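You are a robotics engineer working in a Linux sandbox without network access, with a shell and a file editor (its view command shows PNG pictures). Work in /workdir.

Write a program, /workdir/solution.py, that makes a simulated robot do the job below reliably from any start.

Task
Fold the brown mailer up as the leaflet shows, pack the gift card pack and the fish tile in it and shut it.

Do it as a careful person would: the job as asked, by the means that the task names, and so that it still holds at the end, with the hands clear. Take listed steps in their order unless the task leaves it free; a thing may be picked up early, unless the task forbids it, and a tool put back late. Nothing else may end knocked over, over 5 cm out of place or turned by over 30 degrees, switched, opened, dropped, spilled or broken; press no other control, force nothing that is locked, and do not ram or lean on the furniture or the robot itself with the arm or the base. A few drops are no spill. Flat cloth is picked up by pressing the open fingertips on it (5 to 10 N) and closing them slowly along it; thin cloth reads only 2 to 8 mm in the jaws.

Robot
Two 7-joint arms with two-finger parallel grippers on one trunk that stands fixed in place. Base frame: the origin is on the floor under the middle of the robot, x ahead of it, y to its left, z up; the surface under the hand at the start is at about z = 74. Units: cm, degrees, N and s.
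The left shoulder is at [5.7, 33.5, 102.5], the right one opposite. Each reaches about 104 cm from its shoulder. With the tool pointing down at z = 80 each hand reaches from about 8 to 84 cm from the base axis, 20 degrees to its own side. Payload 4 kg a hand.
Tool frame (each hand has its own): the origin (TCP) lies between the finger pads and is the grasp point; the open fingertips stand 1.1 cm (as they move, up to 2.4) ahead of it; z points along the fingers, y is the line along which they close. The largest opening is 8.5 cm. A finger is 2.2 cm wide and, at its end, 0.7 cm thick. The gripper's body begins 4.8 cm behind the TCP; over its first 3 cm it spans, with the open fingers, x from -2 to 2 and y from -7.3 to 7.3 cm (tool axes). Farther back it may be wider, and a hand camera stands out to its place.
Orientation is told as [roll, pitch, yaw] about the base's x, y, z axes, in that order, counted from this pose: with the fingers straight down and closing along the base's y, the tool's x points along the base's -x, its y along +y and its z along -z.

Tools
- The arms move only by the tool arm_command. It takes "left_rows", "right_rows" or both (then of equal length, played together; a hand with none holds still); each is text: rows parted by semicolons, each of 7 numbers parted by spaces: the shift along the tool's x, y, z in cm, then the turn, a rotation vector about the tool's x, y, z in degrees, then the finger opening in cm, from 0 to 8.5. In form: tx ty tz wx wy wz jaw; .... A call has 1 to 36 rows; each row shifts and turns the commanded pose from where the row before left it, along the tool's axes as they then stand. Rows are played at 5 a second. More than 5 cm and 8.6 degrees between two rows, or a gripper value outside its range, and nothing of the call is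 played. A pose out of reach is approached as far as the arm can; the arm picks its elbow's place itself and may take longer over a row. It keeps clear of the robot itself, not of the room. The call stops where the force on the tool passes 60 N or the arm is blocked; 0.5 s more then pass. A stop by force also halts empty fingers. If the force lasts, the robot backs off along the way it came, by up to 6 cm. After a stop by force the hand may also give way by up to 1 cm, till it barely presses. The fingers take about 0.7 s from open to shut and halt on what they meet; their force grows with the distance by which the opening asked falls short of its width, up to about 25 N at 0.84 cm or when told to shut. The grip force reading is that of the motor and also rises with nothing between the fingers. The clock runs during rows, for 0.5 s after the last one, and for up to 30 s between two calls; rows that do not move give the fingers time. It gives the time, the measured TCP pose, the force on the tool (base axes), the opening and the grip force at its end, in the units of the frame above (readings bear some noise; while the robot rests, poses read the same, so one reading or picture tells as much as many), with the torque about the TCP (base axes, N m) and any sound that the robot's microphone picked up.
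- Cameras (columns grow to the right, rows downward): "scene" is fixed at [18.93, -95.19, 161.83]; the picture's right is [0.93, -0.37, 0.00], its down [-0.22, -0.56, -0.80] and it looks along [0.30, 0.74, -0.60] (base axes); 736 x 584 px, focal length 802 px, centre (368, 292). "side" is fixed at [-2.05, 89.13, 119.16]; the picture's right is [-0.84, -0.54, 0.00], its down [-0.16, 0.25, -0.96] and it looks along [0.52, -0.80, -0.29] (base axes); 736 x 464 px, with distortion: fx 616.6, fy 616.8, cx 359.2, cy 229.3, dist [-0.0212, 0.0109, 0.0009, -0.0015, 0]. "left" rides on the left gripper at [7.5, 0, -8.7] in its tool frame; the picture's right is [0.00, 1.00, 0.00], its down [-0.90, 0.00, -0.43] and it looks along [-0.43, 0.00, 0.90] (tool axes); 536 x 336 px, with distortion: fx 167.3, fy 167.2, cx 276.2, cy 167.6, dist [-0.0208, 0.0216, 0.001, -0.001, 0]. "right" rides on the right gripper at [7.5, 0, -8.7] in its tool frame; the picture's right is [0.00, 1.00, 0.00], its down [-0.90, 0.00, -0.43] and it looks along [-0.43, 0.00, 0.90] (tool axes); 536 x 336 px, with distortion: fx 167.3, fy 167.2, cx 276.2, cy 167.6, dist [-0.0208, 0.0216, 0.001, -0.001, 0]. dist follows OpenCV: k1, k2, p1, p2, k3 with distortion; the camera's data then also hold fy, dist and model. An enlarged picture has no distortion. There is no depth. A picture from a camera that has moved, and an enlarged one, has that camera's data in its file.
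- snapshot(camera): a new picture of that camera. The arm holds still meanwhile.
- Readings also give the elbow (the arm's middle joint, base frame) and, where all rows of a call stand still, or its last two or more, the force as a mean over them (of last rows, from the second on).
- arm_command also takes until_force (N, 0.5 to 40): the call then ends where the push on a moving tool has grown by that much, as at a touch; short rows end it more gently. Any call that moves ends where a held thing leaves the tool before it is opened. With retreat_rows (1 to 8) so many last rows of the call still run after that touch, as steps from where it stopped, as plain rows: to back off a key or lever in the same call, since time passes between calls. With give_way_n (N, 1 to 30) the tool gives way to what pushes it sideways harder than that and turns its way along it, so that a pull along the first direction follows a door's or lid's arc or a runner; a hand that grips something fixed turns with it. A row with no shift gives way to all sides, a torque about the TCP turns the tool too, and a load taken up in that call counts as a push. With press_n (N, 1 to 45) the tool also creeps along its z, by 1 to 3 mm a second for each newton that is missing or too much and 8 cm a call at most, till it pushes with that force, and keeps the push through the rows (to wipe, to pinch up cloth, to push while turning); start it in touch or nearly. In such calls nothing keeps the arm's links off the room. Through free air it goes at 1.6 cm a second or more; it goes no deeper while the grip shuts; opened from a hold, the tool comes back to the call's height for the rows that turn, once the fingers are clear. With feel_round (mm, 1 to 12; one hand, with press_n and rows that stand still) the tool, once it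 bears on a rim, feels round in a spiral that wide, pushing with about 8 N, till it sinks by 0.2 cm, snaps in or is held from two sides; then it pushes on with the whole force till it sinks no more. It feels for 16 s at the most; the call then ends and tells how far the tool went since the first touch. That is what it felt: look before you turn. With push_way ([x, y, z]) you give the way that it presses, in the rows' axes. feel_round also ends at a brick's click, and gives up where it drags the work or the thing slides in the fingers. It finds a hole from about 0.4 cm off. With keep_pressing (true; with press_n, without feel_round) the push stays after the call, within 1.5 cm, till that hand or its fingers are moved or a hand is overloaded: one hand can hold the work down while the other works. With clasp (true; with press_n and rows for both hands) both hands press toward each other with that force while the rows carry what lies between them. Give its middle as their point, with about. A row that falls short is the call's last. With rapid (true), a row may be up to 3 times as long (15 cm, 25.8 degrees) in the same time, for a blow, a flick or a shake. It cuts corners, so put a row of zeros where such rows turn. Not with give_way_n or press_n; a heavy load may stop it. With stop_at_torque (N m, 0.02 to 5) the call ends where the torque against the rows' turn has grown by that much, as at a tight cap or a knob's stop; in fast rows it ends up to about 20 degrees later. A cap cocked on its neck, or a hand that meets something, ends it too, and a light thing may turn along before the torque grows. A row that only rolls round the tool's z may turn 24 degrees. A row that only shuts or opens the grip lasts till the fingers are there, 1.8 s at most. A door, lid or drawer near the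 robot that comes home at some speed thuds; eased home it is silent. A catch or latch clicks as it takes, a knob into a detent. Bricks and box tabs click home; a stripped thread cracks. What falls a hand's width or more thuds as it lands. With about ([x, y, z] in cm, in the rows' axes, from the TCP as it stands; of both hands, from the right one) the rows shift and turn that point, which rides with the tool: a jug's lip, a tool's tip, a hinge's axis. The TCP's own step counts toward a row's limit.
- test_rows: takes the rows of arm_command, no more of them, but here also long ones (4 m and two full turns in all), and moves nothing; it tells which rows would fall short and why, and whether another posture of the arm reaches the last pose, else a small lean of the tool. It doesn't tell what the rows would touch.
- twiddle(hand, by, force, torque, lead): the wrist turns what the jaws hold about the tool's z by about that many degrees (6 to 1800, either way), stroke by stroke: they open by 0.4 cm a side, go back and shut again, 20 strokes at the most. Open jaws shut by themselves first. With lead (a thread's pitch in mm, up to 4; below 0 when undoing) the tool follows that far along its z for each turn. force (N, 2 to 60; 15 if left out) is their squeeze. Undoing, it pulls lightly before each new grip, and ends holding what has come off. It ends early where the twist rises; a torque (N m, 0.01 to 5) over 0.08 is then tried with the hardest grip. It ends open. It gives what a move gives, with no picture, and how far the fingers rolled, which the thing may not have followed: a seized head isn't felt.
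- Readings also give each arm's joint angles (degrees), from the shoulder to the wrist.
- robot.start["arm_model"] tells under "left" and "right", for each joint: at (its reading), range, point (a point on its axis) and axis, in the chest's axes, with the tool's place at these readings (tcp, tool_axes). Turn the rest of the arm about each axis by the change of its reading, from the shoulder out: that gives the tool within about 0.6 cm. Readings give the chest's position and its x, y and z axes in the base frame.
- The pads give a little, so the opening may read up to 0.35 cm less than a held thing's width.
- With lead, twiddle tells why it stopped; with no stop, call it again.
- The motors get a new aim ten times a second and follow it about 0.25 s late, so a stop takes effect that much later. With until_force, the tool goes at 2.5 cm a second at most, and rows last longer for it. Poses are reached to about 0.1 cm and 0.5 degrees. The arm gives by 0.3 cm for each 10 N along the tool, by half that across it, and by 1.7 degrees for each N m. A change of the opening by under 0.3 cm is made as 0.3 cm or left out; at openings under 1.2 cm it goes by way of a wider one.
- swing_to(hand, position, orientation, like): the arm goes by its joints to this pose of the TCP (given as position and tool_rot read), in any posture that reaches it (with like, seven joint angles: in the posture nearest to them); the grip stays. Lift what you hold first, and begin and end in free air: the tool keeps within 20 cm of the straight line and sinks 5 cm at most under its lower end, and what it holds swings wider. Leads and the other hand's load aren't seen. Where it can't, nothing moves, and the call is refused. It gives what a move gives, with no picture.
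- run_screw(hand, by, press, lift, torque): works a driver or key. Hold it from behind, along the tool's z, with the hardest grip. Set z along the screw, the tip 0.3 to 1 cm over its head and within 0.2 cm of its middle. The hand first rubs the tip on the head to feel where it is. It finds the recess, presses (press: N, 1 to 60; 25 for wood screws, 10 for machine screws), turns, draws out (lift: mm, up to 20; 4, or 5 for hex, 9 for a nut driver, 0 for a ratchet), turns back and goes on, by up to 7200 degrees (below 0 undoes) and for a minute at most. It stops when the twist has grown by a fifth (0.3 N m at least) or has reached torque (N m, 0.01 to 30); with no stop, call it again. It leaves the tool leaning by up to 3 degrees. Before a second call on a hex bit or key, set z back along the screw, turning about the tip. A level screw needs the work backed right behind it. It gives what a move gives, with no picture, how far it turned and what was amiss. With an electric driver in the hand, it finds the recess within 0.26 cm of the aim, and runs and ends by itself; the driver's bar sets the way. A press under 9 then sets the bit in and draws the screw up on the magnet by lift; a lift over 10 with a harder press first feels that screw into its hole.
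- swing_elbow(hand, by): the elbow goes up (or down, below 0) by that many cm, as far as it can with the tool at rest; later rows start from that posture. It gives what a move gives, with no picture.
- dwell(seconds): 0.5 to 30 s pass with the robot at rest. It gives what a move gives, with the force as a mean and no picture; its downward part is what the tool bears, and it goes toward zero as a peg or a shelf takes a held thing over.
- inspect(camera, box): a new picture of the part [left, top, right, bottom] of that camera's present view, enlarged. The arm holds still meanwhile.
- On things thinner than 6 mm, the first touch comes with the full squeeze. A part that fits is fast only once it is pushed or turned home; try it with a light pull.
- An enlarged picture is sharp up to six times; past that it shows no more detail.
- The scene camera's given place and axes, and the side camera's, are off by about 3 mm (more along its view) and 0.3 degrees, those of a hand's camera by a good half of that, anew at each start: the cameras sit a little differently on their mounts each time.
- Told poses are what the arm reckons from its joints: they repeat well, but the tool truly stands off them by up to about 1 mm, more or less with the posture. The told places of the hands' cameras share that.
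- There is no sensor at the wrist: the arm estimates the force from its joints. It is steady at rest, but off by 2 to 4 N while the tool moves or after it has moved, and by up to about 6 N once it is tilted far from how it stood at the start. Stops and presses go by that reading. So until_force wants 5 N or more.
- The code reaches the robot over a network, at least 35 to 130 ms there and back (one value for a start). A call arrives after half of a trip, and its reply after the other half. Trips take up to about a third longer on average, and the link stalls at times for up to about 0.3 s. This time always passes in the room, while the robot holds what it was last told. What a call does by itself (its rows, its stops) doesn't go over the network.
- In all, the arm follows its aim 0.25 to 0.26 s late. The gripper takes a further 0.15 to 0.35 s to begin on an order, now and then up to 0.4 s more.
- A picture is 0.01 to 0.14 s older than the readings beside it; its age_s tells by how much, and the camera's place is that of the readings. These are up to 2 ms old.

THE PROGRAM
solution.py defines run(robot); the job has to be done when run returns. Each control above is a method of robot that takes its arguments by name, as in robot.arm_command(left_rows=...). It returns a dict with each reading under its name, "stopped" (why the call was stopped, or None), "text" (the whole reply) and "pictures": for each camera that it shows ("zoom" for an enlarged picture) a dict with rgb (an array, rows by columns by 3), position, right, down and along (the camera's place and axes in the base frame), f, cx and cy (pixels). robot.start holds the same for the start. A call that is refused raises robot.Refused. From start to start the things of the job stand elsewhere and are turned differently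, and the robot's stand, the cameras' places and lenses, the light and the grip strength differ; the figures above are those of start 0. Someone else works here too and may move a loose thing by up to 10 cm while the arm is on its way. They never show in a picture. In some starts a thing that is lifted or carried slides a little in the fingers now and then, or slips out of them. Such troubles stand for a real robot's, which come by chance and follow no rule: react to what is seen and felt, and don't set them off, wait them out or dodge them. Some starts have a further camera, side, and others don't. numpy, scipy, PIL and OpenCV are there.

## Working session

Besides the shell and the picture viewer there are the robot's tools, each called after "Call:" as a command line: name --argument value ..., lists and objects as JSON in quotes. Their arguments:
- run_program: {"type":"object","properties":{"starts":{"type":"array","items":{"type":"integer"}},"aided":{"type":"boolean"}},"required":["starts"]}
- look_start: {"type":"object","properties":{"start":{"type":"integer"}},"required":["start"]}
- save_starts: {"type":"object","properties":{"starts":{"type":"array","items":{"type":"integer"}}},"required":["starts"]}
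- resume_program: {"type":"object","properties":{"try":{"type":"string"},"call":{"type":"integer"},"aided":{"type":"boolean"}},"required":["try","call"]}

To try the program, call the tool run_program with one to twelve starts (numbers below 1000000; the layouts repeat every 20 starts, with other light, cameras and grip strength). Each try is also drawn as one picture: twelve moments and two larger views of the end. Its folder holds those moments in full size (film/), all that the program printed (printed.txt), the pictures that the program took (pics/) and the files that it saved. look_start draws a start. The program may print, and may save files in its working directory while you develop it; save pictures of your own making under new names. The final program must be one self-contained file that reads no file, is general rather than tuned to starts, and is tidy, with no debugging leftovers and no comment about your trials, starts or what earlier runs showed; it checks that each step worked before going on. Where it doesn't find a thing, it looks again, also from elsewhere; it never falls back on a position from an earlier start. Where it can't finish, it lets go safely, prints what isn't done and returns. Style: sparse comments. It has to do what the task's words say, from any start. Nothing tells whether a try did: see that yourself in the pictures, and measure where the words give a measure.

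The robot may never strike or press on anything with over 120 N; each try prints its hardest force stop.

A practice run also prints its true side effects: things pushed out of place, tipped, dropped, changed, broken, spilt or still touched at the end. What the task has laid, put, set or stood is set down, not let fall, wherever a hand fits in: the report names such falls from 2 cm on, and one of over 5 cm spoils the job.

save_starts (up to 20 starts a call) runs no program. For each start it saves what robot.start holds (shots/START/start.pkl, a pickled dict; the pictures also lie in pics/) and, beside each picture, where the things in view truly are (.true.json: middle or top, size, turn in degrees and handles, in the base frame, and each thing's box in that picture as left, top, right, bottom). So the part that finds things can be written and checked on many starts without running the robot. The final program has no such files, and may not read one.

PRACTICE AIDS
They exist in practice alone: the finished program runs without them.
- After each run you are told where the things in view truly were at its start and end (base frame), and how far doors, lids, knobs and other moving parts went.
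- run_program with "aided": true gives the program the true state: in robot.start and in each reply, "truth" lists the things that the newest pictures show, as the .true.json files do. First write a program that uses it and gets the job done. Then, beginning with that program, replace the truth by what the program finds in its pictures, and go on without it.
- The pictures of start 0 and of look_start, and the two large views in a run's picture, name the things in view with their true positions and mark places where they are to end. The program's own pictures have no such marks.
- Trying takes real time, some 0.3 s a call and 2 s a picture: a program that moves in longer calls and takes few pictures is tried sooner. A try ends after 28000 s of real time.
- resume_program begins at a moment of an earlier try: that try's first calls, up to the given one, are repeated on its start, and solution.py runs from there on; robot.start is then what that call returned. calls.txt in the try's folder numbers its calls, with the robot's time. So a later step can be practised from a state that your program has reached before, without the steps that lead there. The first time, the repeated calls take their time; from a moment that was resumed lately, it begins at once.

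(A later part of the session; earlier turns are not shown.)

```bash
cd /workdir; ls; ls runs | tail -5; wc -l src/*.py dev/*.py; cat src/a_base.py
```

```text
dev
pics
runs
shots
solution.py
src
start0
065_start101
066_start101
067_start102
067_start107
067_start115
   251 src/a_base.py
   292 src/b_see.py
   709 src/c_job.py
    13 src/d_run.py
     9 dev/b.py
    10 dev/cf.py
    27 dev/cstat.py
   114 dev/dbg.py
    18 dev/e1.py
    28 dev/e2.py
    43 dev/e3.py
    26 dev/e4.py
    19 dev/e5.py
    22 dev/e6.py
    17 dev/geom.py
   134 dev/lib0.py
    46 dev/mock.py
    20 dev/mont.py
    18 dev/over.py
    23 dev/rect.py
    14 dev/rf.py
    28 dev/s1.py
    48 dev/s2.py
    77 dev/s3.py
    25 dev/s4.py
     6 dev/s5.py
    21 dev/s6.py
    51 dev/s7.py
    17 dev/top.py
    27 dev/vt.py
  2153 total
"""Fold the mailer as its leaflet shows, pack the gift card pack and the fish tile in it and shut it.

Lengths are in cm, angles in degrees. The mailer has its own axes: u to its right, v toward the lid,
z up from the table. A waypoint is (fingertip place, tool axes, jaw opening); None keeps a value.
"""
import re

import cv2
import numpy as np
from scipy.spatial.transform import Rotation

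X, Y, Z = np.eye(3)
HANDS = ('left', 'right')
SIDE = {'left': -1, 'right': 1}
SHOULDER = {'left': np.array([5.7, 33.5, 102.5]), 'right': np.array([5.7, -33.5, 102.5])}


class Trouble(Exception):
    """A move didn't go as planned; the step may be tried again."""


class Unfinished(Exception):
    """The job can't go on."""


def vec(*v):
    return np.array(v, float)


def unit(v):
    return v / np.linalg.norm(v)


def cs(angle):
    return np.cos(np.radians(angle)), np.sin(np.radians(angle))


def wrap(angle, period=360):
    return (angle + period / 2) % period - period / 2


def turned(rotvec):
    return Rotation.from_rotvec(rotvec, degrees=True).as_matrix()


def rpy(roll, pitch, yaw):
    return Rotation.from_euler('xyz', [roll, pitch, yaw], degrees=True).as_matrix() @ np.diag([-1.0, 1.0, -1.0])


def axes(z, y):
    z = unit(z)
    y = unit(y - z * (y @ z))
    return np.column_stack([np.cross(y, z), y, z])


DOWN = rpy(0, 0, 0)


def ahead(jaw):
    """How far the fingertips stand ahead of the TCP."""
    return np.sqrt(5.75 ** 2 - (jaw / 2 - 0.55) ** 2) - 3.3


def pad(point, rot, jaw, toward):
    """Waypoint that puts the inner edge of the fingertip on the side `toward` at the point."""
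    return point - np.sign(rot[:, 1] @ toward) * jaw / 2 * rot[:, 1], rot, jaw


def girth(rot, way):
    """How far the shut fingertips stand out from their middle along a direction."""
    return abs(rot[:, 0] @ way) + 0.6 * abs(rot[:, 1] @ way)


def touch(point, rot, way):
    """Waypoint at which the shut fingertips, going along `way`, meet the point."""
    return point - way * girth(rot, way), rot, 0


def wrist_range(hand, tip, rot=DOWN):
    return np.linalg.norm(tip - 33.4 * rot[:, 2] - SHOULDER[hand])


def hands(side):
    """The hand on that side of the mailer, and the other one."""
    return ('right', 'left') if side > 0 else ('left', 'right')


class Frame:
    def __init__(self, x, y, yaw, z):
        self.x, self.y, self.yaw = x, y, yaw
        self.origin = vec(x, y, z)
        c, s = cs(yaw)
        self.rot = np.array([[c, -s, 0], [s, c, 0], [0, 0, 1]])
        self.U, self.V = self.rot[:, 0], self.rot[:, 1]

    def __call__(self, u, v, z):
        return self.origin + self.rot @ vec(u, v, z)

    def local(self, point):
        return (point - self.origin) @ self.rot

    def lean(self, to_u, to_v, closing):
        """Tool axes of a hand that points down, its wrist leaning by these angles toward u and v."""
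        return axes(-(Z + self.U * np.tan(np.radians(to_u)) + self.V * np.tan(np.radians(to_v))), closing)

    def toward(self, other, share):
        return Frame(self.x + (other.x - self.x) * share, self.y + (other.y - self.y) * share,
                     self.yaw + wrap(other.yaw - self.yaw) * share, self.origin[2])

    def near(self, other, shift, turn):
        return np.hypot(self.x - other.x, self.y - other.y) <= shift and abs(wrap(self.yaw - other.yaw)) <= turn


class Arms:
    """Turns waypoints into rows and keeps track of the commanded poses."""

    def __init__(self, robot):
        self.robot = robot
        self.reply = robot.start
        self.aim = {}
        self.holding = None
        self.heard = ''
        for hand in HANDS:
            jaw = self.opening(hand)
            self.aim[hand] = (*self.pose(hand), jaw if jaw > 0.4 else 0)

    def pose(self, hand):
        return np.array(self.reply[hand + '_position']), rpy(*self.reply[hand + '_tool_rot'])

    def opening(self, hand):
        return float(np.clip(self.reply[hand + '_opening'], 0, 8.5))

    def tip(self, hand):
        place, rot = self.pose(hand)
        return place + rot[:, 2] * ahead(self.opening(hand))

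    def aimed_tip(self, hand):
        place, rot, jaw = self.aim[hand]
        return place + rot[:, 2] * ahead(jaw)

    def lift_force(self, hand):
        return self.reply[hand + '_wrist_force'][2]

    def sync(self, *which):
        for hand in which or HANDS:
            self.aim[hand] = (*self.pose(hand), self.aim[hand][2])

    def take(self, reply):
        self.reply = reply
        self.heard += ' '.join(re.findall(r'heard: (.*)', reply['text']))

    def wait(self, seconds):
        self.take(self.robot.dwell(seconds=seconds))

    def swing(self, hand, position, like):
        self.take(self.robot.swing_to(hand=hand, position=list(position), orientation=[0, 0, 0], like=like))
        self.sync(hand)

    def trace(self, ways, step, turn):
        """Poses row by row; the hands pass their n-th waypoints together."""
        now = {hand: (self.aimed_tip(hand), *self.aim[hand][1:]) for hand in ways}
        poses = {hand: [] for hand in ways}
        for i in range(max(map(len, ways.values()))):
            legs, count = {}, 1
            for hand, way in ways.items():
                goal = [old if new is None else new for old, new in zip(now[hand], way[min(i, len(way) - 1)])]
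                spin = Rotation.from_matrix(now[hand][1].T @ goal[1]).as_rotvec(degrees=True)
                shift = goal[0] - now[hand][0]
                legs[hand] = (now[hand], shift, spin, goal[2])
                count = max(count, int(np.ceil(max(np.linalg.norm(shift) / step, np.linalg.norm(spin) / turn) - 1e-6)))
                now[hand] = goal
            for hand, ((tip, rot, jaw), shift, spin, last_jaw) in legs.items():
                for share in np.arange(1, count + 1) / count:
                    r, j = rot @ turned(spin * share), jaw + (last_jaw - jaw) * share
                    poses[hand].append((tip + shift * share - r[:, 2] * ahead(j), r, j))
        return poses

    def rows(self, hand, poses):
        place, rot, jaw = self.aim[hand]
        rows = []
        for p, r, jaw in poses:
            shift, spin = rot.T @ (p - place), Rotation.from_matrix(rot.T @ r).as_rotvec(degrees=True)
            shift *= min(1, 4.9 / (np.linalg.norm(shift) + 1e-9))
            spin *= min(1, 8.5 / (np.linalg.norm(spin) + 1e-9))
            rows.append(' '.join('%.4f' % n for n in (*shift, *spin, abs(jaw))))
            place, rot = place + rot @ shift, rot @ turned(spin)
        return ';'.join(rows), (place, rot, jaw)

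    def go(self, ways, step=2.0, turn=8.0, may_stop=False, **options):
        """Moves along waypoints, given by hand. Returns why it stopped early, or None."""
        ways = {hand: [way] if isinstance(way, tuple) else way for hand, way in ways.items()}
        if self.holding and self.holding[0] in ways:
            self.holding = None
        poses = self.trace(ways, step, turn)
        done, restarts = 0, 0
        while done < len(next(iter(poses.values()))):
            call = {hand: self.rows(hand, poses[hand][done:done + 36]) for hand in ways}
            self.take(self.robot.arm_command(**{hand + '_rows': call[hand][0] for hand in ways}, **options))
            self.aim.update({hand: call[hand][1] for hand in ways})
            stopped, text = self.reply['stopped'], self.reply['text']
            if 'out of reach' in text:
                self.sync()
                raise Trouble('a pose is out of reach')
            if not stopped:
                done += 36
                continue
            # A stop slackens both arms, so a hand that holds the work down has to press again.
            self.sync()
            if self.holding:
                self.keep_down(*self.holding)
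            if may_stop:
                return stopped
            row = re.search(r'row (\d+)', stopped)
            if 'held thing left' not in stopped or not row or restarts > 3:
                raise Trouble(stopped)
            restarts += 1
            done += int(row[1]) - 1
        return None

    def jaws(self, hand, opening):
        self.go({hand: (None, None, opening)})

    def bear(self, hand, force, idle):
        """Adjusts the downward push of a hand in touch; `idle` is its force reading in free air."""
        for _ in range(5):
            lack = force - (self.lift_force(hand) - idle)
            if abs(lack) < 4:
                break
            goal = self.aimed_tip(hand) - Z * np.clip(lack / 25, -0.6, 0.8)
            self.go({hand: (goal, None, None)}, step=0.4, may_stop=True)

    def hold_down(self, hand, point, rot, force):
        self.go({hand: [(point + Z * 8, rot, 0), (point + Z * 1.8, rot, 0)]}, step=3)
        idle = self.lift_force(hand)
        self.go({hand: (point - Z * 0.4, rot, 0)}, step=0.5)
        self.keep_down(hand, force, idle)

    def keep_down(self, hand, force, idle):
        self.holding = None
        self.bear(hand, force, idle)
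        self.holding = (hand, force, idle)

    def ease(self, force):
        self.keep_down(self.holding[0], force, self.holding[2])

    def pinch(self, hand):
        self.jaws(hand, 0)
        if self.opening(hand) < 0.12:
            raise Trouble('the fingers missed the card')
```

```bash
cd /workdir; cat src/b_see.py
```

```text
def slab(outline, thickness):
    return np.array([(u, v, z, 1) for z in (0, thickness) for u, v in outline], float)


def mailer_panels():
    """name: (parent, point on the crease, way from the crease into the panel, corners), as it lies flat."""
    def both(*half):
        return [*half, *((-u, v) for u, v in half)]

    panels = {
        'base': (None, None, None, both((9.83, -6.15), (9.83, 6.15))),
        'front': ('base', (0, -6.15), (0, -1), both((9.5, -6.15), (9.5, -12.2))),
        'back': ('base', (0, 6.15), (0, 1), both((9.5, 6.15), (9.5, 12.23))),
        'lid': ('back', (0, 12.23), (0, 1), both((8.7, 12.23), (8.7, 24.2))),
        'tuck': ('lid', (0, 24.2), (0, 1), both((8.25, 24.2), (8.25, 27.3), (7.9, 28.5), (7.1, 29.3), (5.95, 29.6))),
    }
    for s in (-1, 1):
        def put(name, parent, crease, outline):
            panels[name, s] = (parent, (s * crease, 0), (s, 0), [(s * u, v) for u, v in outline])

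        def band(u0, u1, v0, v1):
            return [(u0, -v0), (u0, v0), (u1, -v1), (u1, v1)]

        ear = [(9.5, 6.4), (15.2, 6.4), (15.2, 10.4), (12.7, 11.8), (9.5, 12.0)]
        put('front ear', 'front', 9.5, [(u, -v) for u, v in ear])
        put('back ear', 'back', 9.5, ear)
        put('outer', 'base', 9.83, band(9.83, 15.94, 6.27, 6.27))
        put('ridge', ('outer', s), 15.94, band(15.94, 16.62, 6.27, 6.27))
        put('inner', ('ridge', s), 16.62, band(16.62, 22.55, 5.85, 5.55))
        put('wing', 'lid', 8.7, [(8.7, 12.3), (10.7, 12.9), (12.35, 14.1), (13.45, 15.7), (13.85, 17.5),
                                 (13.85, 21.6), (8.7, 23.3)])
    return {name: (*rest, slab(outline, 0.3)) for name, (*rest, outline) in panels.items()}


PANELS = mailer_panels()
HINGES = [name for name in PANELS if name != 'base']
ITEMS = {'gift card pack': (5.5, 8.8, 1.6), 'fish tile': (5.4, 6.8, 1.6)}


class Thing:
    """A shape with its state: x, y, yaw, the height z that it stands at, and any hinge angles."""

    def __init__(self, name, **state):
        self.name = name
        self.state = state

    def __getitem__(self, key):
        return self.state[key]

    def frame(self, state=None):
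        state = state or self.state
        return Frame(state['x'], state['y'], state['yaw'], state['z'])

    def put(self, frame):
        self.state.update(x=frame.x, y=frame.y, yaw=frame.yaw)

    def parts(self, state=None):
        """Corners of its convex parts in the base frame."""
        state = state or self.state
        frame = self.frame(state)
        root = np.column_stack([frame.rot, frame.origin])
        if self.name in ITEMS:
            w, l, h = ITEMS[self.name]
            return [slab([(a * w / 2, b * l / 2) for a in (-1, 1) for b in (-1, 1)], h) @ root.T]
        placed, parts = {}, []
        for name, (parent, crease, way, corners) in PANELS.items():
            place = placed.get(parent, root)
            if parent and state[name]:
                (c, s), (a, b), pivot = cs(state[name]), way, vec(*crease, 0.15)
                fold = np.eye(4)
                fold[:3, :3] = [[c * a * a + b * b, 0, -s * a], [0, c * b * b + a * a, -s * b], [s * a, s * b, c]]
                fold[:3, 3] = pivot - fold[:3, :3] @ pivot
                place = place @ fold
            placed[name] = place
            parts.append(corners @ place.T)
        return parts

    def corners(self, state=None):
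        return np.vstack(self.parts(state))


class Camera:
    def __init__(self, place, rot, f, centre):
        self.place, self.rot, self.f, self.centre = place, rot, f, centre

    def project(self, points):
        d = (points - self.place) @ self.rot.T
        return d[..., :2] / np.maximum(d[..., 2:], 0.5) * self.f + self.centre

    def shrunk(self, by):
        return Camera(self.place, self.rot, self.f / by, (self.centre + 0.5) / by - 0.5)

    def silhouette(self, parts, shape):
        mask = np.zeros(shape, np.uint8)
        points = (self.project(np.vstack(parts)) * 16).astype(np.int32)
        at = 0
        for part in parts:
            cv2.fillConvexPoly(mask, cv2.convexHull(points[at:at + len(part)]), 1, shift=4)
            at += len(part)
        return mask


class View(Camera):
    """A picture with its pixels sorted by colour, judged against the table's green in the same picture."""

    def __init__(self, picture, height):
        rot = np.array([picture[k] for k in ('right', 'down', 'along')])
        super().__init__(np.array(picture['position']), rot, picture['f'], vec(picture['cx'], picture['cy']) - 0.5)
        rgb = cv2.GaussianBlur(picture['rgb'].astype(np.float32), (0, 0), 0.8) + 4
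        self.shape = rgb.shape[:2]
        light = rgb[..., 1]
        red, blue = np.log(rgb[..., 0] / light), np.log(rgb[..., 2] / light)
        greenish = (red < -0.09) & (blue < 0) & (light > 35)
        if greenish.sum() > 2000:
            red0, blue0, light0 = (np.median(c[greenish]) for c in (red, blue, light))
        else:
            red0, blue0, light0 = -0.24, -0.21, 90
        red, blue, light = red - red0, blue - blue0, light / light0
        warm, off = 0.96 * red - 0.28 * blue, 0.28 * red + 0.96 * blue
        self.green = (warm < 0.17) & (np.abs(off) < 0.14) & (light > 0.25) & (light < 1.9)
        self.brown = (warm > 0.23) & (off < 0.14) & (off > -0.7) & (light > 0.42)
        # Blur spreads the bright card's hue over the table, so their border is drawn at half brightness.
        near = np.ones((7, 7), np.uint8)
        bright, dark = cv2.dilate(rgb[..., 0], near), cv2.erode(rgb[..., 0], near)
        border = (cv2.dilate(self.green.view(np.uint8), near) & cv2.dilate(self.brown.view(np.uint8), near)) > 0
        border &= (bright > 1.8 * dark) & (light > 0.42) & (off < 0.14) & (2 * rgb[..., 0] < bright + dark)
        self.green |= border
        self.brown &= ~border
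        self.white = (off > 0.15) & (off < 0.45) & (np.abs(warm - 0.18) < 0.16) & (light > 1.3)
        self.marks = {'gift card pack': (red > 0.85) & (red + blue > 0.5) & (light > 0.3),
                      'fish tile': (blue - red > 0.35) & (blue > 0.4) & (light > 0.25)}
        self.brown &= ~self.marks['gift card pack']
        self.lit = light > 1.2
        self.ground = self.on_plane(height)

    def on_plane(self, height):
        """Where the ray of each pixel meets a level plane, as x and y."""
        rows, cols = np.indices(self.shape, np.float32)
        rays = np.dstack([(cols - self.centre[0]) / self.f, (rows - self.centre[1]) / self.f, np.ones(self.shape)]) @ self.rot
        return self.place[:2] + rays[..., :2] * ((self.place[2] - height) / np.maximum(-rays[..., 2:], 1e-3))

    def evidence(self, name, table):
        """Above 0 where a pixel shows that thing, below 0 where it shows what lies behind."""
        over = table.at(table.open, self.ground)
        if name in ITEMS:
            return (over & (self.lit & ~self.green & ~self.brown | self.marks[name])) - self.green.astype(np.float32)
        behind = ~over & (self.ground[..., 0] > table.foot - 2)
        return (self.brown * (over + 0.3 * behind) - self.green - (self.white & behind)).astype(np.float32)


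class Table:
    """A map of the table top, half a centimetre to the cell."""
    LOW, CELLS = vec(5, -90), (220, 360)

    def __init__(self, views, z):
        self.z = z
        self.points = np.dstack([*(np.indices(self.CELLS) / 2 + self.LOW[:, None, None]), np.full(self.CELLS, z)])
        green = self.gather(views, [v.green for v in views]) > 0
        self.top = self.hull(self.opened(green, 15))
        if self.top.sum() < 8000:
            raise Trouble('the table is not in view')
        self.edge = np.percentile(self.points[self.top][:, 0], 0.2)
        paper = self.opened((self.gather(views, [v.white for v in views]) > 0) & ~green & self.top, 5)
        paper = self.largest(paper & (self.points[..., 0] > self.edge + 30))
        self.leaflet = self.hull(paper) if paper.sum() > 300 else paper & False
        self.foot = self.points[self.leaflet][:, 0].min() if self.leaflet.any() else self.edge + 48
        self.open = (self.room(self.top) > 0.7) & (self.room(~self.leaflet) > 1.2)
        beyond = self.leaflet.any(0) & (self.points[..., 0] > self.foot - 1)
        self.open &= ~beyond

    def gather(self, views, masks, z=0.0):
        """In how many of the pictures each cell, seen z above the table, lies in the mask."""
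        count = np.zeros(self.CELLS, int)
        for view, mask in zip(views, masks):
            at = view.project(self.points + Z * z).astype(np.float32)
            count += cv2.remap(mask.astype(np.uint8), at[..., 0], at[..., 1], cv2.INTER_NEAREST)
        return count

    def at(self, layer, points):
        cells = np.rint((np.asarray(points)[..., :2] - self.LOW) * 2).astype(int)
        return layer[np.clip(cells[..., 0], 0, self.CELLS[0] - 1), np.clip(cells[..., 1], 0, self.CELLS[1] - 1)]

    def cover(self, parts):
        mask = np.zeros(self.CELLS, np.uint8)
        for part in parts:
            cells = np.rint((np.asarray(part)[:, 1::-1] - self.LOW[::-1]) * 2).astype(np.int32)
            cv2.fillConvexPoly(mask, cv2.convexHull(cells), 1)
        return mask > 0

    def hull(self, mask):
        return self.cover([self.points[mask]]) if mask.any() else mask

    @staticmethod
    def room(mask):
        """Distance from each cell to the nearest one outside the mask."""
        return cv2.distanceTransform(mask.astype(np.uint8), cv2.DIST_L2, 5) / 2

    @staticmethod
    def opened(mask, size):
        return cv2.morphologyEx(mask.astype(np.uint8), cv2.MORPH_OPEN, np.ones((size, size), np.uint8)) > 0

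    @staticmethod
    def largest(mask):
        count, labels, stats, _ = cv2.connectedComponentsWithStats(mask.astype(np.uint8))
        return labels == 1 + np.argmax(stats[1:, cv2.CC_STAT_AREA]) if count > 1 else mask


class Fit:
    """Fits the outline of a thing to pictures."""

    def __init__(self, thing, views, table, free=None):
        self.thing, self.views, self.table = thing, views, table
        self.free = free or {}
        self.expected = dict(thing.state)
        self.fine = [(view, view.evidence(thing.name, table)) for view in views]
        self.coarse = [(view.shrunk(3), cv2.resize(e, None, fx=1 / 3, fy=1 / 3, interpolation=cv2.INTER_AREA))
                       for view, e in self.fine]

    def score(self, state, layers):
        """Area in square cm on which outline and pictures agree, less a little for unexpected angles."""
        parts = self.thing.parts(state)
        total = 0.0
        for camera, evidence in layers:
            pixel = np.linalg.norm(camera.place - parts[0].mean(0)) / camera.f
            total += cv2.sumElems(cv2.copyTo(evidence, camera.silhouette(parts, evidence.shape)))[0] * pixel ** 2
        return total - 0.02 * sum(abs(state[k] - self.expected[k]) for k in self.free)

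    def climb(self, state, layers, sizes):
        moves = [{'x': 1}, {'y': 1}, {'yaw': 12 if self.thing.name in ITEMS else 3.5}, *({k: 8} for k in self.free)]
        moves += [{'x': a, 'y': b, 'yaw': c} for a, b, c in ((1, 1, 0), (1, -1, 0), (0, 1, 4), (0, 1, -4))]
        moves += [move for move in ({'back': 8, 'lid': -12, 'tuck': 4}, {'lid': 4, 'tuck': -12}) if set(move) <= set(self.free)]
        best = self.score(state, layers)
        for size in sizes:
            for _ in range(12):
                before = best
                for move in moves:
                    for sign in (size, -size):
                        trial = {**state, **{k: state[k] + sign * d for k, d in move.items()}}
                        if all(self.free[k][0] <= trial[k] <= self.free[k][1] for k in move if k in self.free):
                            score = self.score(trial, layers)
                            if score > best:
                                state, best = trial, score
                                break
                if best == before:
                    break
        return best, state

    def refine(self, state):
        state = self.climb(state, self.coarse, (1.5, 0.6))[1]
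        for key, (low, high) in self.free.items():
            trials = [state, *({**state, key: angle} for angle in np.arange(low, high + 1, 10))]
            state = max(trials, key=lambda trial: self.score(trial, self.coarse))
        state = self.climb(state, self.coarse, (1.0, 0.4))[1]
        return self.climb(state, self.fine, (0.3, 0.12, 0.05))[1]

    def search(self):
        """A state to start from, wherever on the table the thing lies."""
        thing, table = self.thing, self.table
        if thing.name in ITEMS:
            seen = table.gather(self.views, [v.marks[thing.name] for v in self.views], 1.6) > 0
            blob, least, span = table.largest(seen & table.open), 8, 180
        else:
            seen = table.gather(self.views, [v.brown for v in self.views]) > 0
            blob, least, span = table.largest(table.opened(seen & table.open, 7)), 400, 360
        if blob.sum() < least:
            return None
        middle = table.points[blob].mean(0)
        trials = []
        for yaw in range(0, span, 12):
            state = {**thing.state, 'x': 50.0, 'y': 0.0, 'yaw': float(wrap(yaw))}
            shift = middle - table.points[table.cover(thing.parts(state))].mean(0)
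            state.update(x=50 + shift[0], y=shift[1])
            trials.append((self.score(state, self.coarse), state))
        trials.sort(key=lambda trial: -trial[0])
        return max((self.climb(state, self.coarse, (2, 0.8)) for _, state in trials[:5]), key=lambda t: t[0])[1]

    def misfit(self, state):
        """Share of the pixels along the outline that speak against it; 1 if too few of them tell anything."""
        parts = self.thing.parts(state)
        wrong = told = right_inside = length = 0
        for view, evidence in self.fine:
            pixel = np.linalg.norm(view.place - parts[0].mean(0)) / view.f
            mask = view.silhouette(parts, view.shape)
            depth_in, depth_out = (cv2.distanceTransform(m, cv2.DIST_L2, 3) * pixel for m in (mask, 1 - mask))
            inside, outside = (evidence[(d > 0.3 + 1.5 * pixel) & (d < 0.9 + 2.5 * pixel)] for d in (depth_in, depth_out))
            wrong += (inside < -0.5).sum() + (outside > 0.5).sum()
            told += (np.abs(inside) > 0.5).sum() + (np.abs(outside) > 0.5).sum()
            right_inside += (inside > 0.5).sum()
            length += inside.size
        return wrong / told if right_inside > 0.2 * length > 0 else 1.0
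```

```bash
cd /workdir; sed -n 1,380p src/c_job.py
```

```text
POSTURE = [-15, 20, -50, 80, 17, 85, 143]
SURVEYS = [(42, 22, 38), (52, 34, 36), (36, 16, 42)]
FOLD, WALL, LID = (0, 130), (60, 100), (-70, 100)
PITCH = -15


class Job:
    def __init__(self, robot):
        self.robot = robot
        self.arms = Arms(robot)
        self.go = self.arms.go
        self.z = 74.0
        self.table = None
        self.box = Thing('mailer', x=45.0, y=0.0, yaw=-90.0, z=self.z)
        self.box.state.update(dict.fromkeys(HINGES, 0.0))
        self.items = {name: Thing(name, x=45.0, y=0.0, yaw=0.0, z=self.z) for name in ITEMS}
        self.slots = {}
        self.locked = set()
        self.doubted = None
        self.mounts = {}
        for hand in HANDS:
            picture, (place, rot) = robot.start['pictures'][hand], self.arms.pose(hand)
            self.mounts[hand] = ((np.array(picture['position']) - place) @ rot,
                                 np.array([picture[k] for k in ('right', 'down', 'along')]) @ rot,
                                 picture['f'], vec(picture['cx'], picture['cy']), vec(*picture['rgb'].shape[1::-1]))

    # Seeing

    def view(self, hand, points=None):
        """A picture by a hand's camera, enlarged around the points."""
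        offset, turn, f, centre, size = self.mounts[hand]
        low, high = vec(0, 0), size
        if points is not None:
            place, rot = self.arms.pose(hand)
            at = Camera(place + rot @ offset, turn @ rot.T, f, centre).project(points)
            at = np.clip(at, 0, size)
            half = size / 2 * np.clip(((np.ptp(at, axis=0) + 50) / size).max(), 0.25, 1)
            middle = np.clip((at.min(0) + at.max(0)) / 2, half, size - half)
            low, high = middle - half, middle + half
        reply = self.robot.inspect(camera=hand, box=[int(round(n)) for n in (*low, *high)])
        return View(reply['pictures']['zoom'], self.z)

    def rise(self, which=0):
        x, y, height = SURVEYS[which]
        self.go({hand: (vec(x, -SIDE[hand] * y, self.z + height), DOWN, 0) for hand in HANDS}, step=4)

    def survey(self, which):
        self.rise(which)
        return [self.view(hand) for hand in HANDS]

    def fit(self, thing, views, free=None, search=False):
        """Brings the thing's state up to date, if the pictures bear one out."""
        fit = Fit(thing, views, self.table, free)
        for start in (lambda: thing.state, fit.search)[:1 + search]:
            state = start()
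            if state:
                state = fit.refine(state)
                if fit.misfit(state) < 0.12:
                    thing.state = state
                    return True
        return False

    def find(self, thing, free=None):
        for which in range(len(SURVEYS)):
            if self.fit(thing, self.survey(which), free, search=True):
                return
        raise Unfinished('the %s is not to be seen' % thing.name)

    def unwind(self):
        """With the hands pointing down, swings back any arm whose posture leaves no room for the turns to come."""
        joints = {hand: self.arms.reply[hand + '_joint angles'] for hand in HANDS}
        twisted = [hand for hand, j in joints.items() if j[2] > 20 or abs(j[4]) > 90 or min(j[1], *j[5:]) < 0]
        if twisted:
            self.rise()
        for hand in twisted:
            self.arms.swing(hand, self.arms.pose(hand)[0], POSTURE)
        return twisted

    def stand_by(self):
        f = self.box.frame()
        x, y = np.clip(f.x + 4, 40, 56), np.clip(f.y, -20, 20)
        ways = {hand: (vec(x, y - SIDE[hand] * 20, self.z + 28), DOWN, 0) for hand in HANDS}
        self.go(ways, step=4)
        if self.unwind():
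            self.go(ways, step=4)

    def look(self, free=None):
        """Measures the mailer's place and the hinges in `free` from both sides."""
        for _ in range(2):
            before = self.box.frame()
            self.stand_by()
            if not self.fit(self.box, [self.view(hand, self.box.corners()) for hand in HANDS], free):
                self.find(self.box, free)
            if self.box.frame().near(before, 3, 10):
                return

    def confirm(self):
        """A last look from close by: is the mailer still where the move was planned for?"""
        f = self.box.frame()
        if self.doubted and f.near(self.doubted, 0.5, 2):
            return
        if Fit(self.box, [self.view(hand, self.box.corners()) for hand in HANDS], self.table).misfit(self.box.state) > 0.2:
            self.doubted = f
            raise Trouble('the mailer seems to have been moved')

    def start(self):
        arms = self.arms
        self.go({hand: (vec(*arms.tip(hand)[:2], self.z + 34), DOWN, 0) for hand in HANDS}, step=4)
        self.rise()
        self.unwind()
        views = self.survey(0) + self.survey(1)
        self.table = Table(views, self.z)
        for thing in (self.box, *self.items.values()):
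            if not self.fit(thing, views, search=True):
                self.find(thing)
        self.feel_table()
        self.table = Table(views, self.z)

    def feel_table(self):
        table = self.table
        things = [thing.corners() for thing in (self.box, *self.items.values())]
        room = table.room(table.open & ~table.cover(things))
        reach = np.linalg.norm(table.points - vec(48, -22, self.z), axis=2)
        spot = table.points.reshape(-1, 3)[np.argmax(np.minimum(room, 7) - 0.1 * reach)]
        hand = 'right' if spot[1] < 10 else 'left'
        self.go({hand: [(spot + Z * 20, DOWN, 0), (spot + Z * 2, DOWN, 0)]}, step=4)
        if not self.go({hand: (spot - Z * 2, DOWN, 0)}, step=0.15, may_stop=True, until_force=6):
            raise Unfinished('the table is not at the height expected')
        self.z = self.arms.tip(hand)[2]
        self.go({hand: (spot + Z * 28, DOWN, 0)}, step=4)
        for thing in (self.box, *self.items.values()):
            thing.state['z'] = self.z

    # Where the mailer lies for each part of the work

    def laid_out(self, y=2, yaw=-90):
        """Midway between the robot and the leaflet."""
        reach = self.flat_at(Frame(0, y, yaw, self.z))[:, 0]
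        return Frame(min(max(self.table.edge + 21.5, 18 - reach.min()), self.table.foot - 1.6 - reach.max()), y, yaw, self.z)

    def drawn_in(self):
        return Frame(np.clip(39, self.table.edge + 8, self.table.edge + 12), -6, -100, self.z)

    def middle(self):
        return Frame(max(42.5, self.table.edge + 12), 0, -90, self.z)

    def flat_at(self, frame):
        return self.box.corners({**self.box.state, **dict.fromkeys(HINGES, 0), 'x': frame.x, 'y': frame.y, 'yaw': frame.yaw})

    def route(self):
        """Frames that take the flat blank to where it is laid out, clear of the leaflet."""
        first, last = self.box.frame(), self.laid_out()
        turn = int(abs(wrap(last.yaw - first.yaw)) / 4) + 2
        turning = [self.laid_out(f.y, f.yaw) for f in (first.toward(last, share) for share in np.linspace(0, 1, turn))]
        slide = int(abs(turning[0].x - first.x))
        return [first.toward(turning[0], i / (slide + 1)) for i in range(slide + 1)] + turning

    # The two things to be packed

    def in_the_way(self):
        drawn, middle = self.drawn_in(), self.middle()
        zones = [self.flat_at(f) for f in (*self.route(), drawn)]
        zones.append([drawn(u, v, 0) for u in (0, 25) for v in (4, 20)])
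        zones.append([middle(u, v, 0) for u in (-26, 26) for v in (-10, 10)])
        return self.table.cover(zones)

    def hand_for(self, item):
        return 'left' if item['y'] > self.box['y'] else 'right'

    def grip_yaw(self, item):
        """Of the two ways to grip a thing across its width, the one within the wrist's range."""
        hand = self.hand_for(item)
        x, y, _ = item.frame().origin - SHOULDER[hand]
        middle = np.degrees(np.arctan2(y, x)) - SIDE[hand] * 68
        return middle + wrap(item['yaw'] + 90 - middle, 180)

    def is_clear(self, item):
        return self.table.at(self.table.room(~self.in_the_way()), item.corners()).min() > 1

    def is_handy(self, item):
        return wrist_range(self.hand_for(item), item.frame().origin, rpy(0, PITCH, self.grip_yaw(item))) < 70

    def take_up(self, item, pitch):
        """Grips a thing across its width and lifts it just off the table. Returns the hand and its yaw."""
        arms = self.arms
        for _ in range(4):
            f, hand, yaw = item.frame(), self.hand_for(item), self.grip_yaw(item)
            rot, halfway = rpy(0, pitch, yaw), (arms.tip(hand) + f.origin)[:2] / 2
            self.go({hand: [(vec(*halfway, self.z + 26), rpy(0, 0, yaw / 2), None), (f(0, 0, 16), rot, 7.4),
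                            (f(0, 0, 6), rot, 7.4)]}, step=4)
            if not self.fit(item, [self.view(hand, item.corners())]):
                self.go({hand: (f(0, 0, 26), rpy(0, 0, yaw / 2), 7.4)}, step=4)
                self.find(item)
            if item.frame().near(f, 1.0, 12):
                break
            self.go({hand: (vec(*arms.tip(hand)[:2], self.z + 26), None, None)}, step=4)
        else:
            raise Trouble('the %s does not lie still' % item.name)
        f = item.frame()
        yaw += wrap(f.yaw + 90 - yaw, 180)
        rot = rpy(0, pitch, yaw)
        self.go({hand: [(f(0, 0, 3), rot, 7.4), (f(0, 0, 0.7), rot, 7.4)]}, step=1.2)
        arms.jaws(hand, ITEMS[item.name][0] + 0.3)
        arms.jaws(hand, ITEMS[item.name][0] - 0.9)
        self.go({hand: (f(0, 0, 1.8), rot, None)}, step=0.6)
        self.still_held(hand, item)
        return hand, yaw

    def still_held(self, hand, item):
        if abs(self.arms.opening(hand) - ITEMS[item.name][0]) > 0.5:
            raise Trouble('the %s is not in the fingers' % item.name)

    def park(self, item):
        table = self.table
        others = [other.corners() for other in self.items.values() if other is not item]
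        reach = np.linalg.norm(table.points + Z * 33 - SHOULDER[self.hand_for(item)], axis=2)
        room = np.minimum.reduce([table.room(~self.in_the_way()) - 5.5, table.room(table.top) - 5,
                                  table.room(~table.leaflet) - 9, table.room(~table.cover(others)) - 7, reach - 38, 66 - reach])
        way = np.linalg.norm(table.points - item.frame().origin, axis=2)
        spot = table.points.reshape(-1, 3)[np.argmax(np.minimum(room, 1) * 20 - way)]
        hand, _ = self.take_up(item, 0)
        yaw = -SIDE[hand] * 30
        self.go({hand: (spot + Z * 1.8, rpy(0, 0, yaw), None)}, step=2.5)
        self.still_held(hand, item)
        self.go({hand: (spot + Z * 0.7, None, None)}, step=0.4)
        self.arms.jaws(hand, 7.4)
        item.put(Frame(*spot[:2], yaw - 90, self.z))
        self.go({hand: (spot + Z * 12, None, 7.4)}, step=3)

    def look_at(self, item):
        hand = self.hand_for(item)
        found = self.fit(item, [self.view(hand, item.corners())])
        self.go({hand: (vec(*self.arms.tip(hand)[:2], self.z + 26), None, None)}, step=4)
        if not found:
            self.find(item)

    def pack(self, item):
        self.set_aside(item, lambda: self.is_handy(item))
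        hand, yaw = self.take_up(item, PITCH)
        f, s = self.box.frame(), SIDE[hand]
        slot = -s if s in self.slots.values() else s
        level = rpy(0, PITCH, f.yaw + 90)
        rot = turned(f.V * -slot * 10) @ level
        beside = f(s * 18, -1, 1.8)
        self.go({hand: [((self.arms.aimed_tip(hand) + beside) / 2, rpy(0, PITCH, yaw / 2), None), (beside, level, None)]}, step=2.5)
        self.still_held(hand, item)
        self.go({hand: [(f(s * 17, -1, 8.5), rot, None), (f(slot * 2, -0.4, 8.8), rot, None),
                        (f(slot * 3.7, 0, 2.6), rot, None)]}, step=2.5)
        self.still_held(hand, item)
        self.go({hand: (f(slot * 3.7, 0, 1.57), rot, None)}, step=0.4)
        self.arms.jaws(hand, 6.2)
        self.go({hand: [(f(slot * 2.5, -0.5, 5), rot, 6.2), (f(slot * 2, -3, 14), rot, 6.2), (f(s * 20, -4, 20), DOWN, 0)]})

    def look_inside(self, item):
        """Notes the side of the mailer on which the thing lies in it, or else finds it on the table."""
        self.look()
        f = self.box.frame()
        seen = []
        for hand in HANDS:
            s = SIDE[hand]
            self.go({hand: (f(s * 9, 2, 27), DOWN, 0)}, step=4)
            view = self.view(hand, self.box.corners())
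            self.stand_by()
            seen = (view.on_plane(self.z + 1.9)[view.marks[item.name]] - f.origin[:2]) @ f.rot[:2, :2]
            seen = seen[(np.abs(seen) < (9.3, 6.3)).all(1)]
            if len(seen) > 150:
                self.slots[item.name] = 1 if np.median(seen[:, 0]) > 0 else -1
                return
        self.find(item)

    # Folding

    def shove(self):
        """Slides the flat blank between two fingertips set in opposite notches of its outline."""
        frames, table = self.route(), self.table
        room = table.room(table.top)

        def tip(f, su, sv, gap):
            U, V = f.U * su, f.V * sv
            return f(su * 15.2, sv * 6.27, 0) + U * (girth(DOWN, U) + gap) + V * (girth(DOWN, V) + gap)

        def merit(notches):
            count, apart = 0, 99
            for f in frames:
                tips = {hand: tip(f, *notches[hand], 0.7) for hand in HANDS}
                if tips['left'][1] - tips['right'][1] < -8 or not all(27 < wrist_range(*tip) < 70 for tip in tips.items()):
                    break
                count, apart = count + 1, min(apart, tips['left'][1] - tips['right'][1])
            on_table = count > 1 and all(table.at(room, tip(f, *notches[hand], 0.2)) > 0
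                                         for f in frames[:count] for hand in HANDS)
            return on_table, count, apart

        notches = max(({'left': (su, sv), 'right': (-su, -sv)} for su in (-1, 1) for sv in (-1, 1)), key=merit)
        on_table, count, _ = merit(notches)
        if count < 2:
            raise Unfinished('the blank is out of reach')
        first, last, level = frames[0], frames[count - 1], Z * (-0.12 if on_table else 0.08)
        self.go({hand: [(tip(first, *notches[hand], 1) + Z * z, DOWN, 0) for z in (22, 6)] for hand in HANDS}, step=4)
        self.confirm()
        self.go({hand: [(tip(first, *notches[hand], 1) + z, DOWN, 0) for z in (Z, level)] for hand in HANDS}, step=1)
        self.go({hand: [(tip(f, *notches[hand], 0.25) + level, DOWN, 0) for f in frames[:count]] for hand in HANDS}, step=0.8)
        self.box.put(last)
        self.go({hand: [(tip(last, *notches[hand], 0.8) + z, DOWN, 0) for z in (level, Z * 3, Z * 20)] for hand in HANDS}, step=3)

    def turn_up(self, hand, crease, out, length, closing, jaw=4.5, depth=2.0):
        """Lifts a flat panel by rubbing one fingertip up its free edge, then scoops it upright and pinches it."""
        def at(r, z, lean=7, opening=jaw):
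            c, s = cs(lean)
            return pad(crease + out * r + Z * z, axes(-(Z * c + out * s), closing), opening, out)

        self.go({hand: [at(length + 0.9, 6), at(length + 0.9, 1.5)]})
        self.go({hand: at(length + 0.9, -0.15)}, step=0.5)
        self.go({hand: at(length - 1.1, -0.1)}, step=0.25)
        arc = [(length - 1.1 - 0.003 * angle, *cs(angle)) for angle in range(3, 58, 3)]
        self.go({hand: [at(r * c + 0.15 * s, 0.15 + r * s - 0.15 * c) for r, c, s in arc]})
        self.arms.wait(2)
        self.go({hand: [at(length * 0.75 + 0.5, length * 0.6), at(length + 0.6, 2.5, 10), at(length + 0.6, 0.7, 14)]}, step=1)
        self.go({hand: [at(2.5, 1, 14), at(1, 1.6, 10), at(0.2, depth + 0.1, 0), at(0.3, depth + 0.1, 0, 0.7)]}, step=0.6)
        self.go({hand: (crease + Z * (depth + 0.15), None, None)})
        self.arms.pinch(hand)

    def fold_front(self):
        f = self.box.frame()
        lean = f.lean(-45, 15, -f.U)

        def grip(f, angle, r=2.0, jaw=0):
            c, s = cs(angle)
            return f(2.5, -6.15 - r * c, 0.15 + r * s), f.lean(0, angle - 90, f.V), jaw

        self.go({'left': [(f(-10, 2, 18), lean, 0), (f(0, 2, 8), lean, 0)],
                 'right': [(f(14, -10, 18), f.lean(0, 0, f.V), 4.5), (f(2.5, -11, 8), f.lean(0, 0, f.V), 4.5)]}, step=3)
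        self.confirm()
        self.arms.hold_down('left', f(0, 2, 0), lean, 34)
        self.turn_up('right', f(2.5, -6.15, 0), -f.V, 6.05, f.V)
        self.go({'left': [(f(-3, 2, 4), lean, 0), (f(-24, 4, 20), DOWN, 0)]}, step=3)
        goal = self.drawn_in()
        self.go({'right': [grip(f.toward(goal, share), 90) for share in np.linspace(0, 1, 6)]}, step=1.5)
        self.box.put(goal)
        self.go({'right': [grip(goal, angle) for angle in np.linspace(90, 146, 13)]})
        self.arms.wait(5)
        self.go({'right': [grip(goal, angle) for angle in np.linspace(146, 90, 8)]})
        self.box.state['front'] = 88
        self.go({'right': [grip(goal, 90, 2, 3), grip(goal, 90, 12, 3), (goal(16, -2, 22), DOWN, 0)]})

    def fold_back(self):
        """Raises lid and back wall together by the tuck flap, then creases the back wall from behind."""
        arms, f = self.arms, self.box.frame()
        U, V = f.U, f.V
        on_lid, on_base = f.lean(-25, -32, -U * 0.8 + V * 0.6), f.lean(-10, -27, -U)

        def behind(lean, side=10):
            return f.lean(side, lean, V)

        def flap(angle, r=2.0, jaw=0):
            (c, s), tilt = cs(angle), max(90, angle + 5)
            return f(0, 6.15 + 18.05 * c + r * cs(tilt)[0], 0.15 + 18.05 * s + r * cs(tilt)[1]), behind(90 - tilt, 0), jaw

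        def wall(angle):
            c, s = cs(angle)
            return f(0, 6.15 + 4.6 * c, 0.15 + 4.6 * s), behind(48), 0

        self.go({'right': [(f(12, 16, 18), behind(0, 0), 4.5), (f(0, 27, 8), behind(5, 0), 4.5)],
                 'left': [(f(-6, 8, 18), on_lid, 0), (f(0, 14, 8), on_lid, 0)]}, step=3)
        self.confirm()
        arms.hold_down('left', f(0, 14, 0), on_lid, 34)
        self.turn_up('right', f(0, 24.2, 0), V, 5.4, V)
        self.go({'left': [(f(0, 14, 5), on_lid, 0), (f(0, 6, 12), on_base, 0), (f(0, -0.3, 12), on_base, 0)]})
        arms.hold_down('left', f(0, -0.3, 0), on_base, 34)
        self.go({'right': [flap(angle) for angle in range(5, 106, 5)]})
        arms.wait(3)
        self.go({'right': [flap(angle) for angle in range(100, 62, -5)]})
        self.go({'right': [flap(65, 2, 3), flap(65, 7.5, 3)]})
        self.go({'right': [(f(0, v, z), behind(lean, side), 0) for v, z, lean, side in (
            (22, 25, 0, 10), (24, 20, 10, 20), (23, 9, 20, 25), (19, 7, 30, 25), (15, 6, 38, 20), (11, 4.5, 46, 12), (9, 4, 48, 10))]})
        aim = 140
        self.go({'right': [wall(angle) for angle in np.linspace(70, aim, 13)]})
        for _ in range(5):
            _, v, z = f.local(arms.tip('right'))
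            lack = 145 - np.degrees(np.arctan2(z - 0.15, v - 6.15)) - 3.3
            if lack < 1.5:
```

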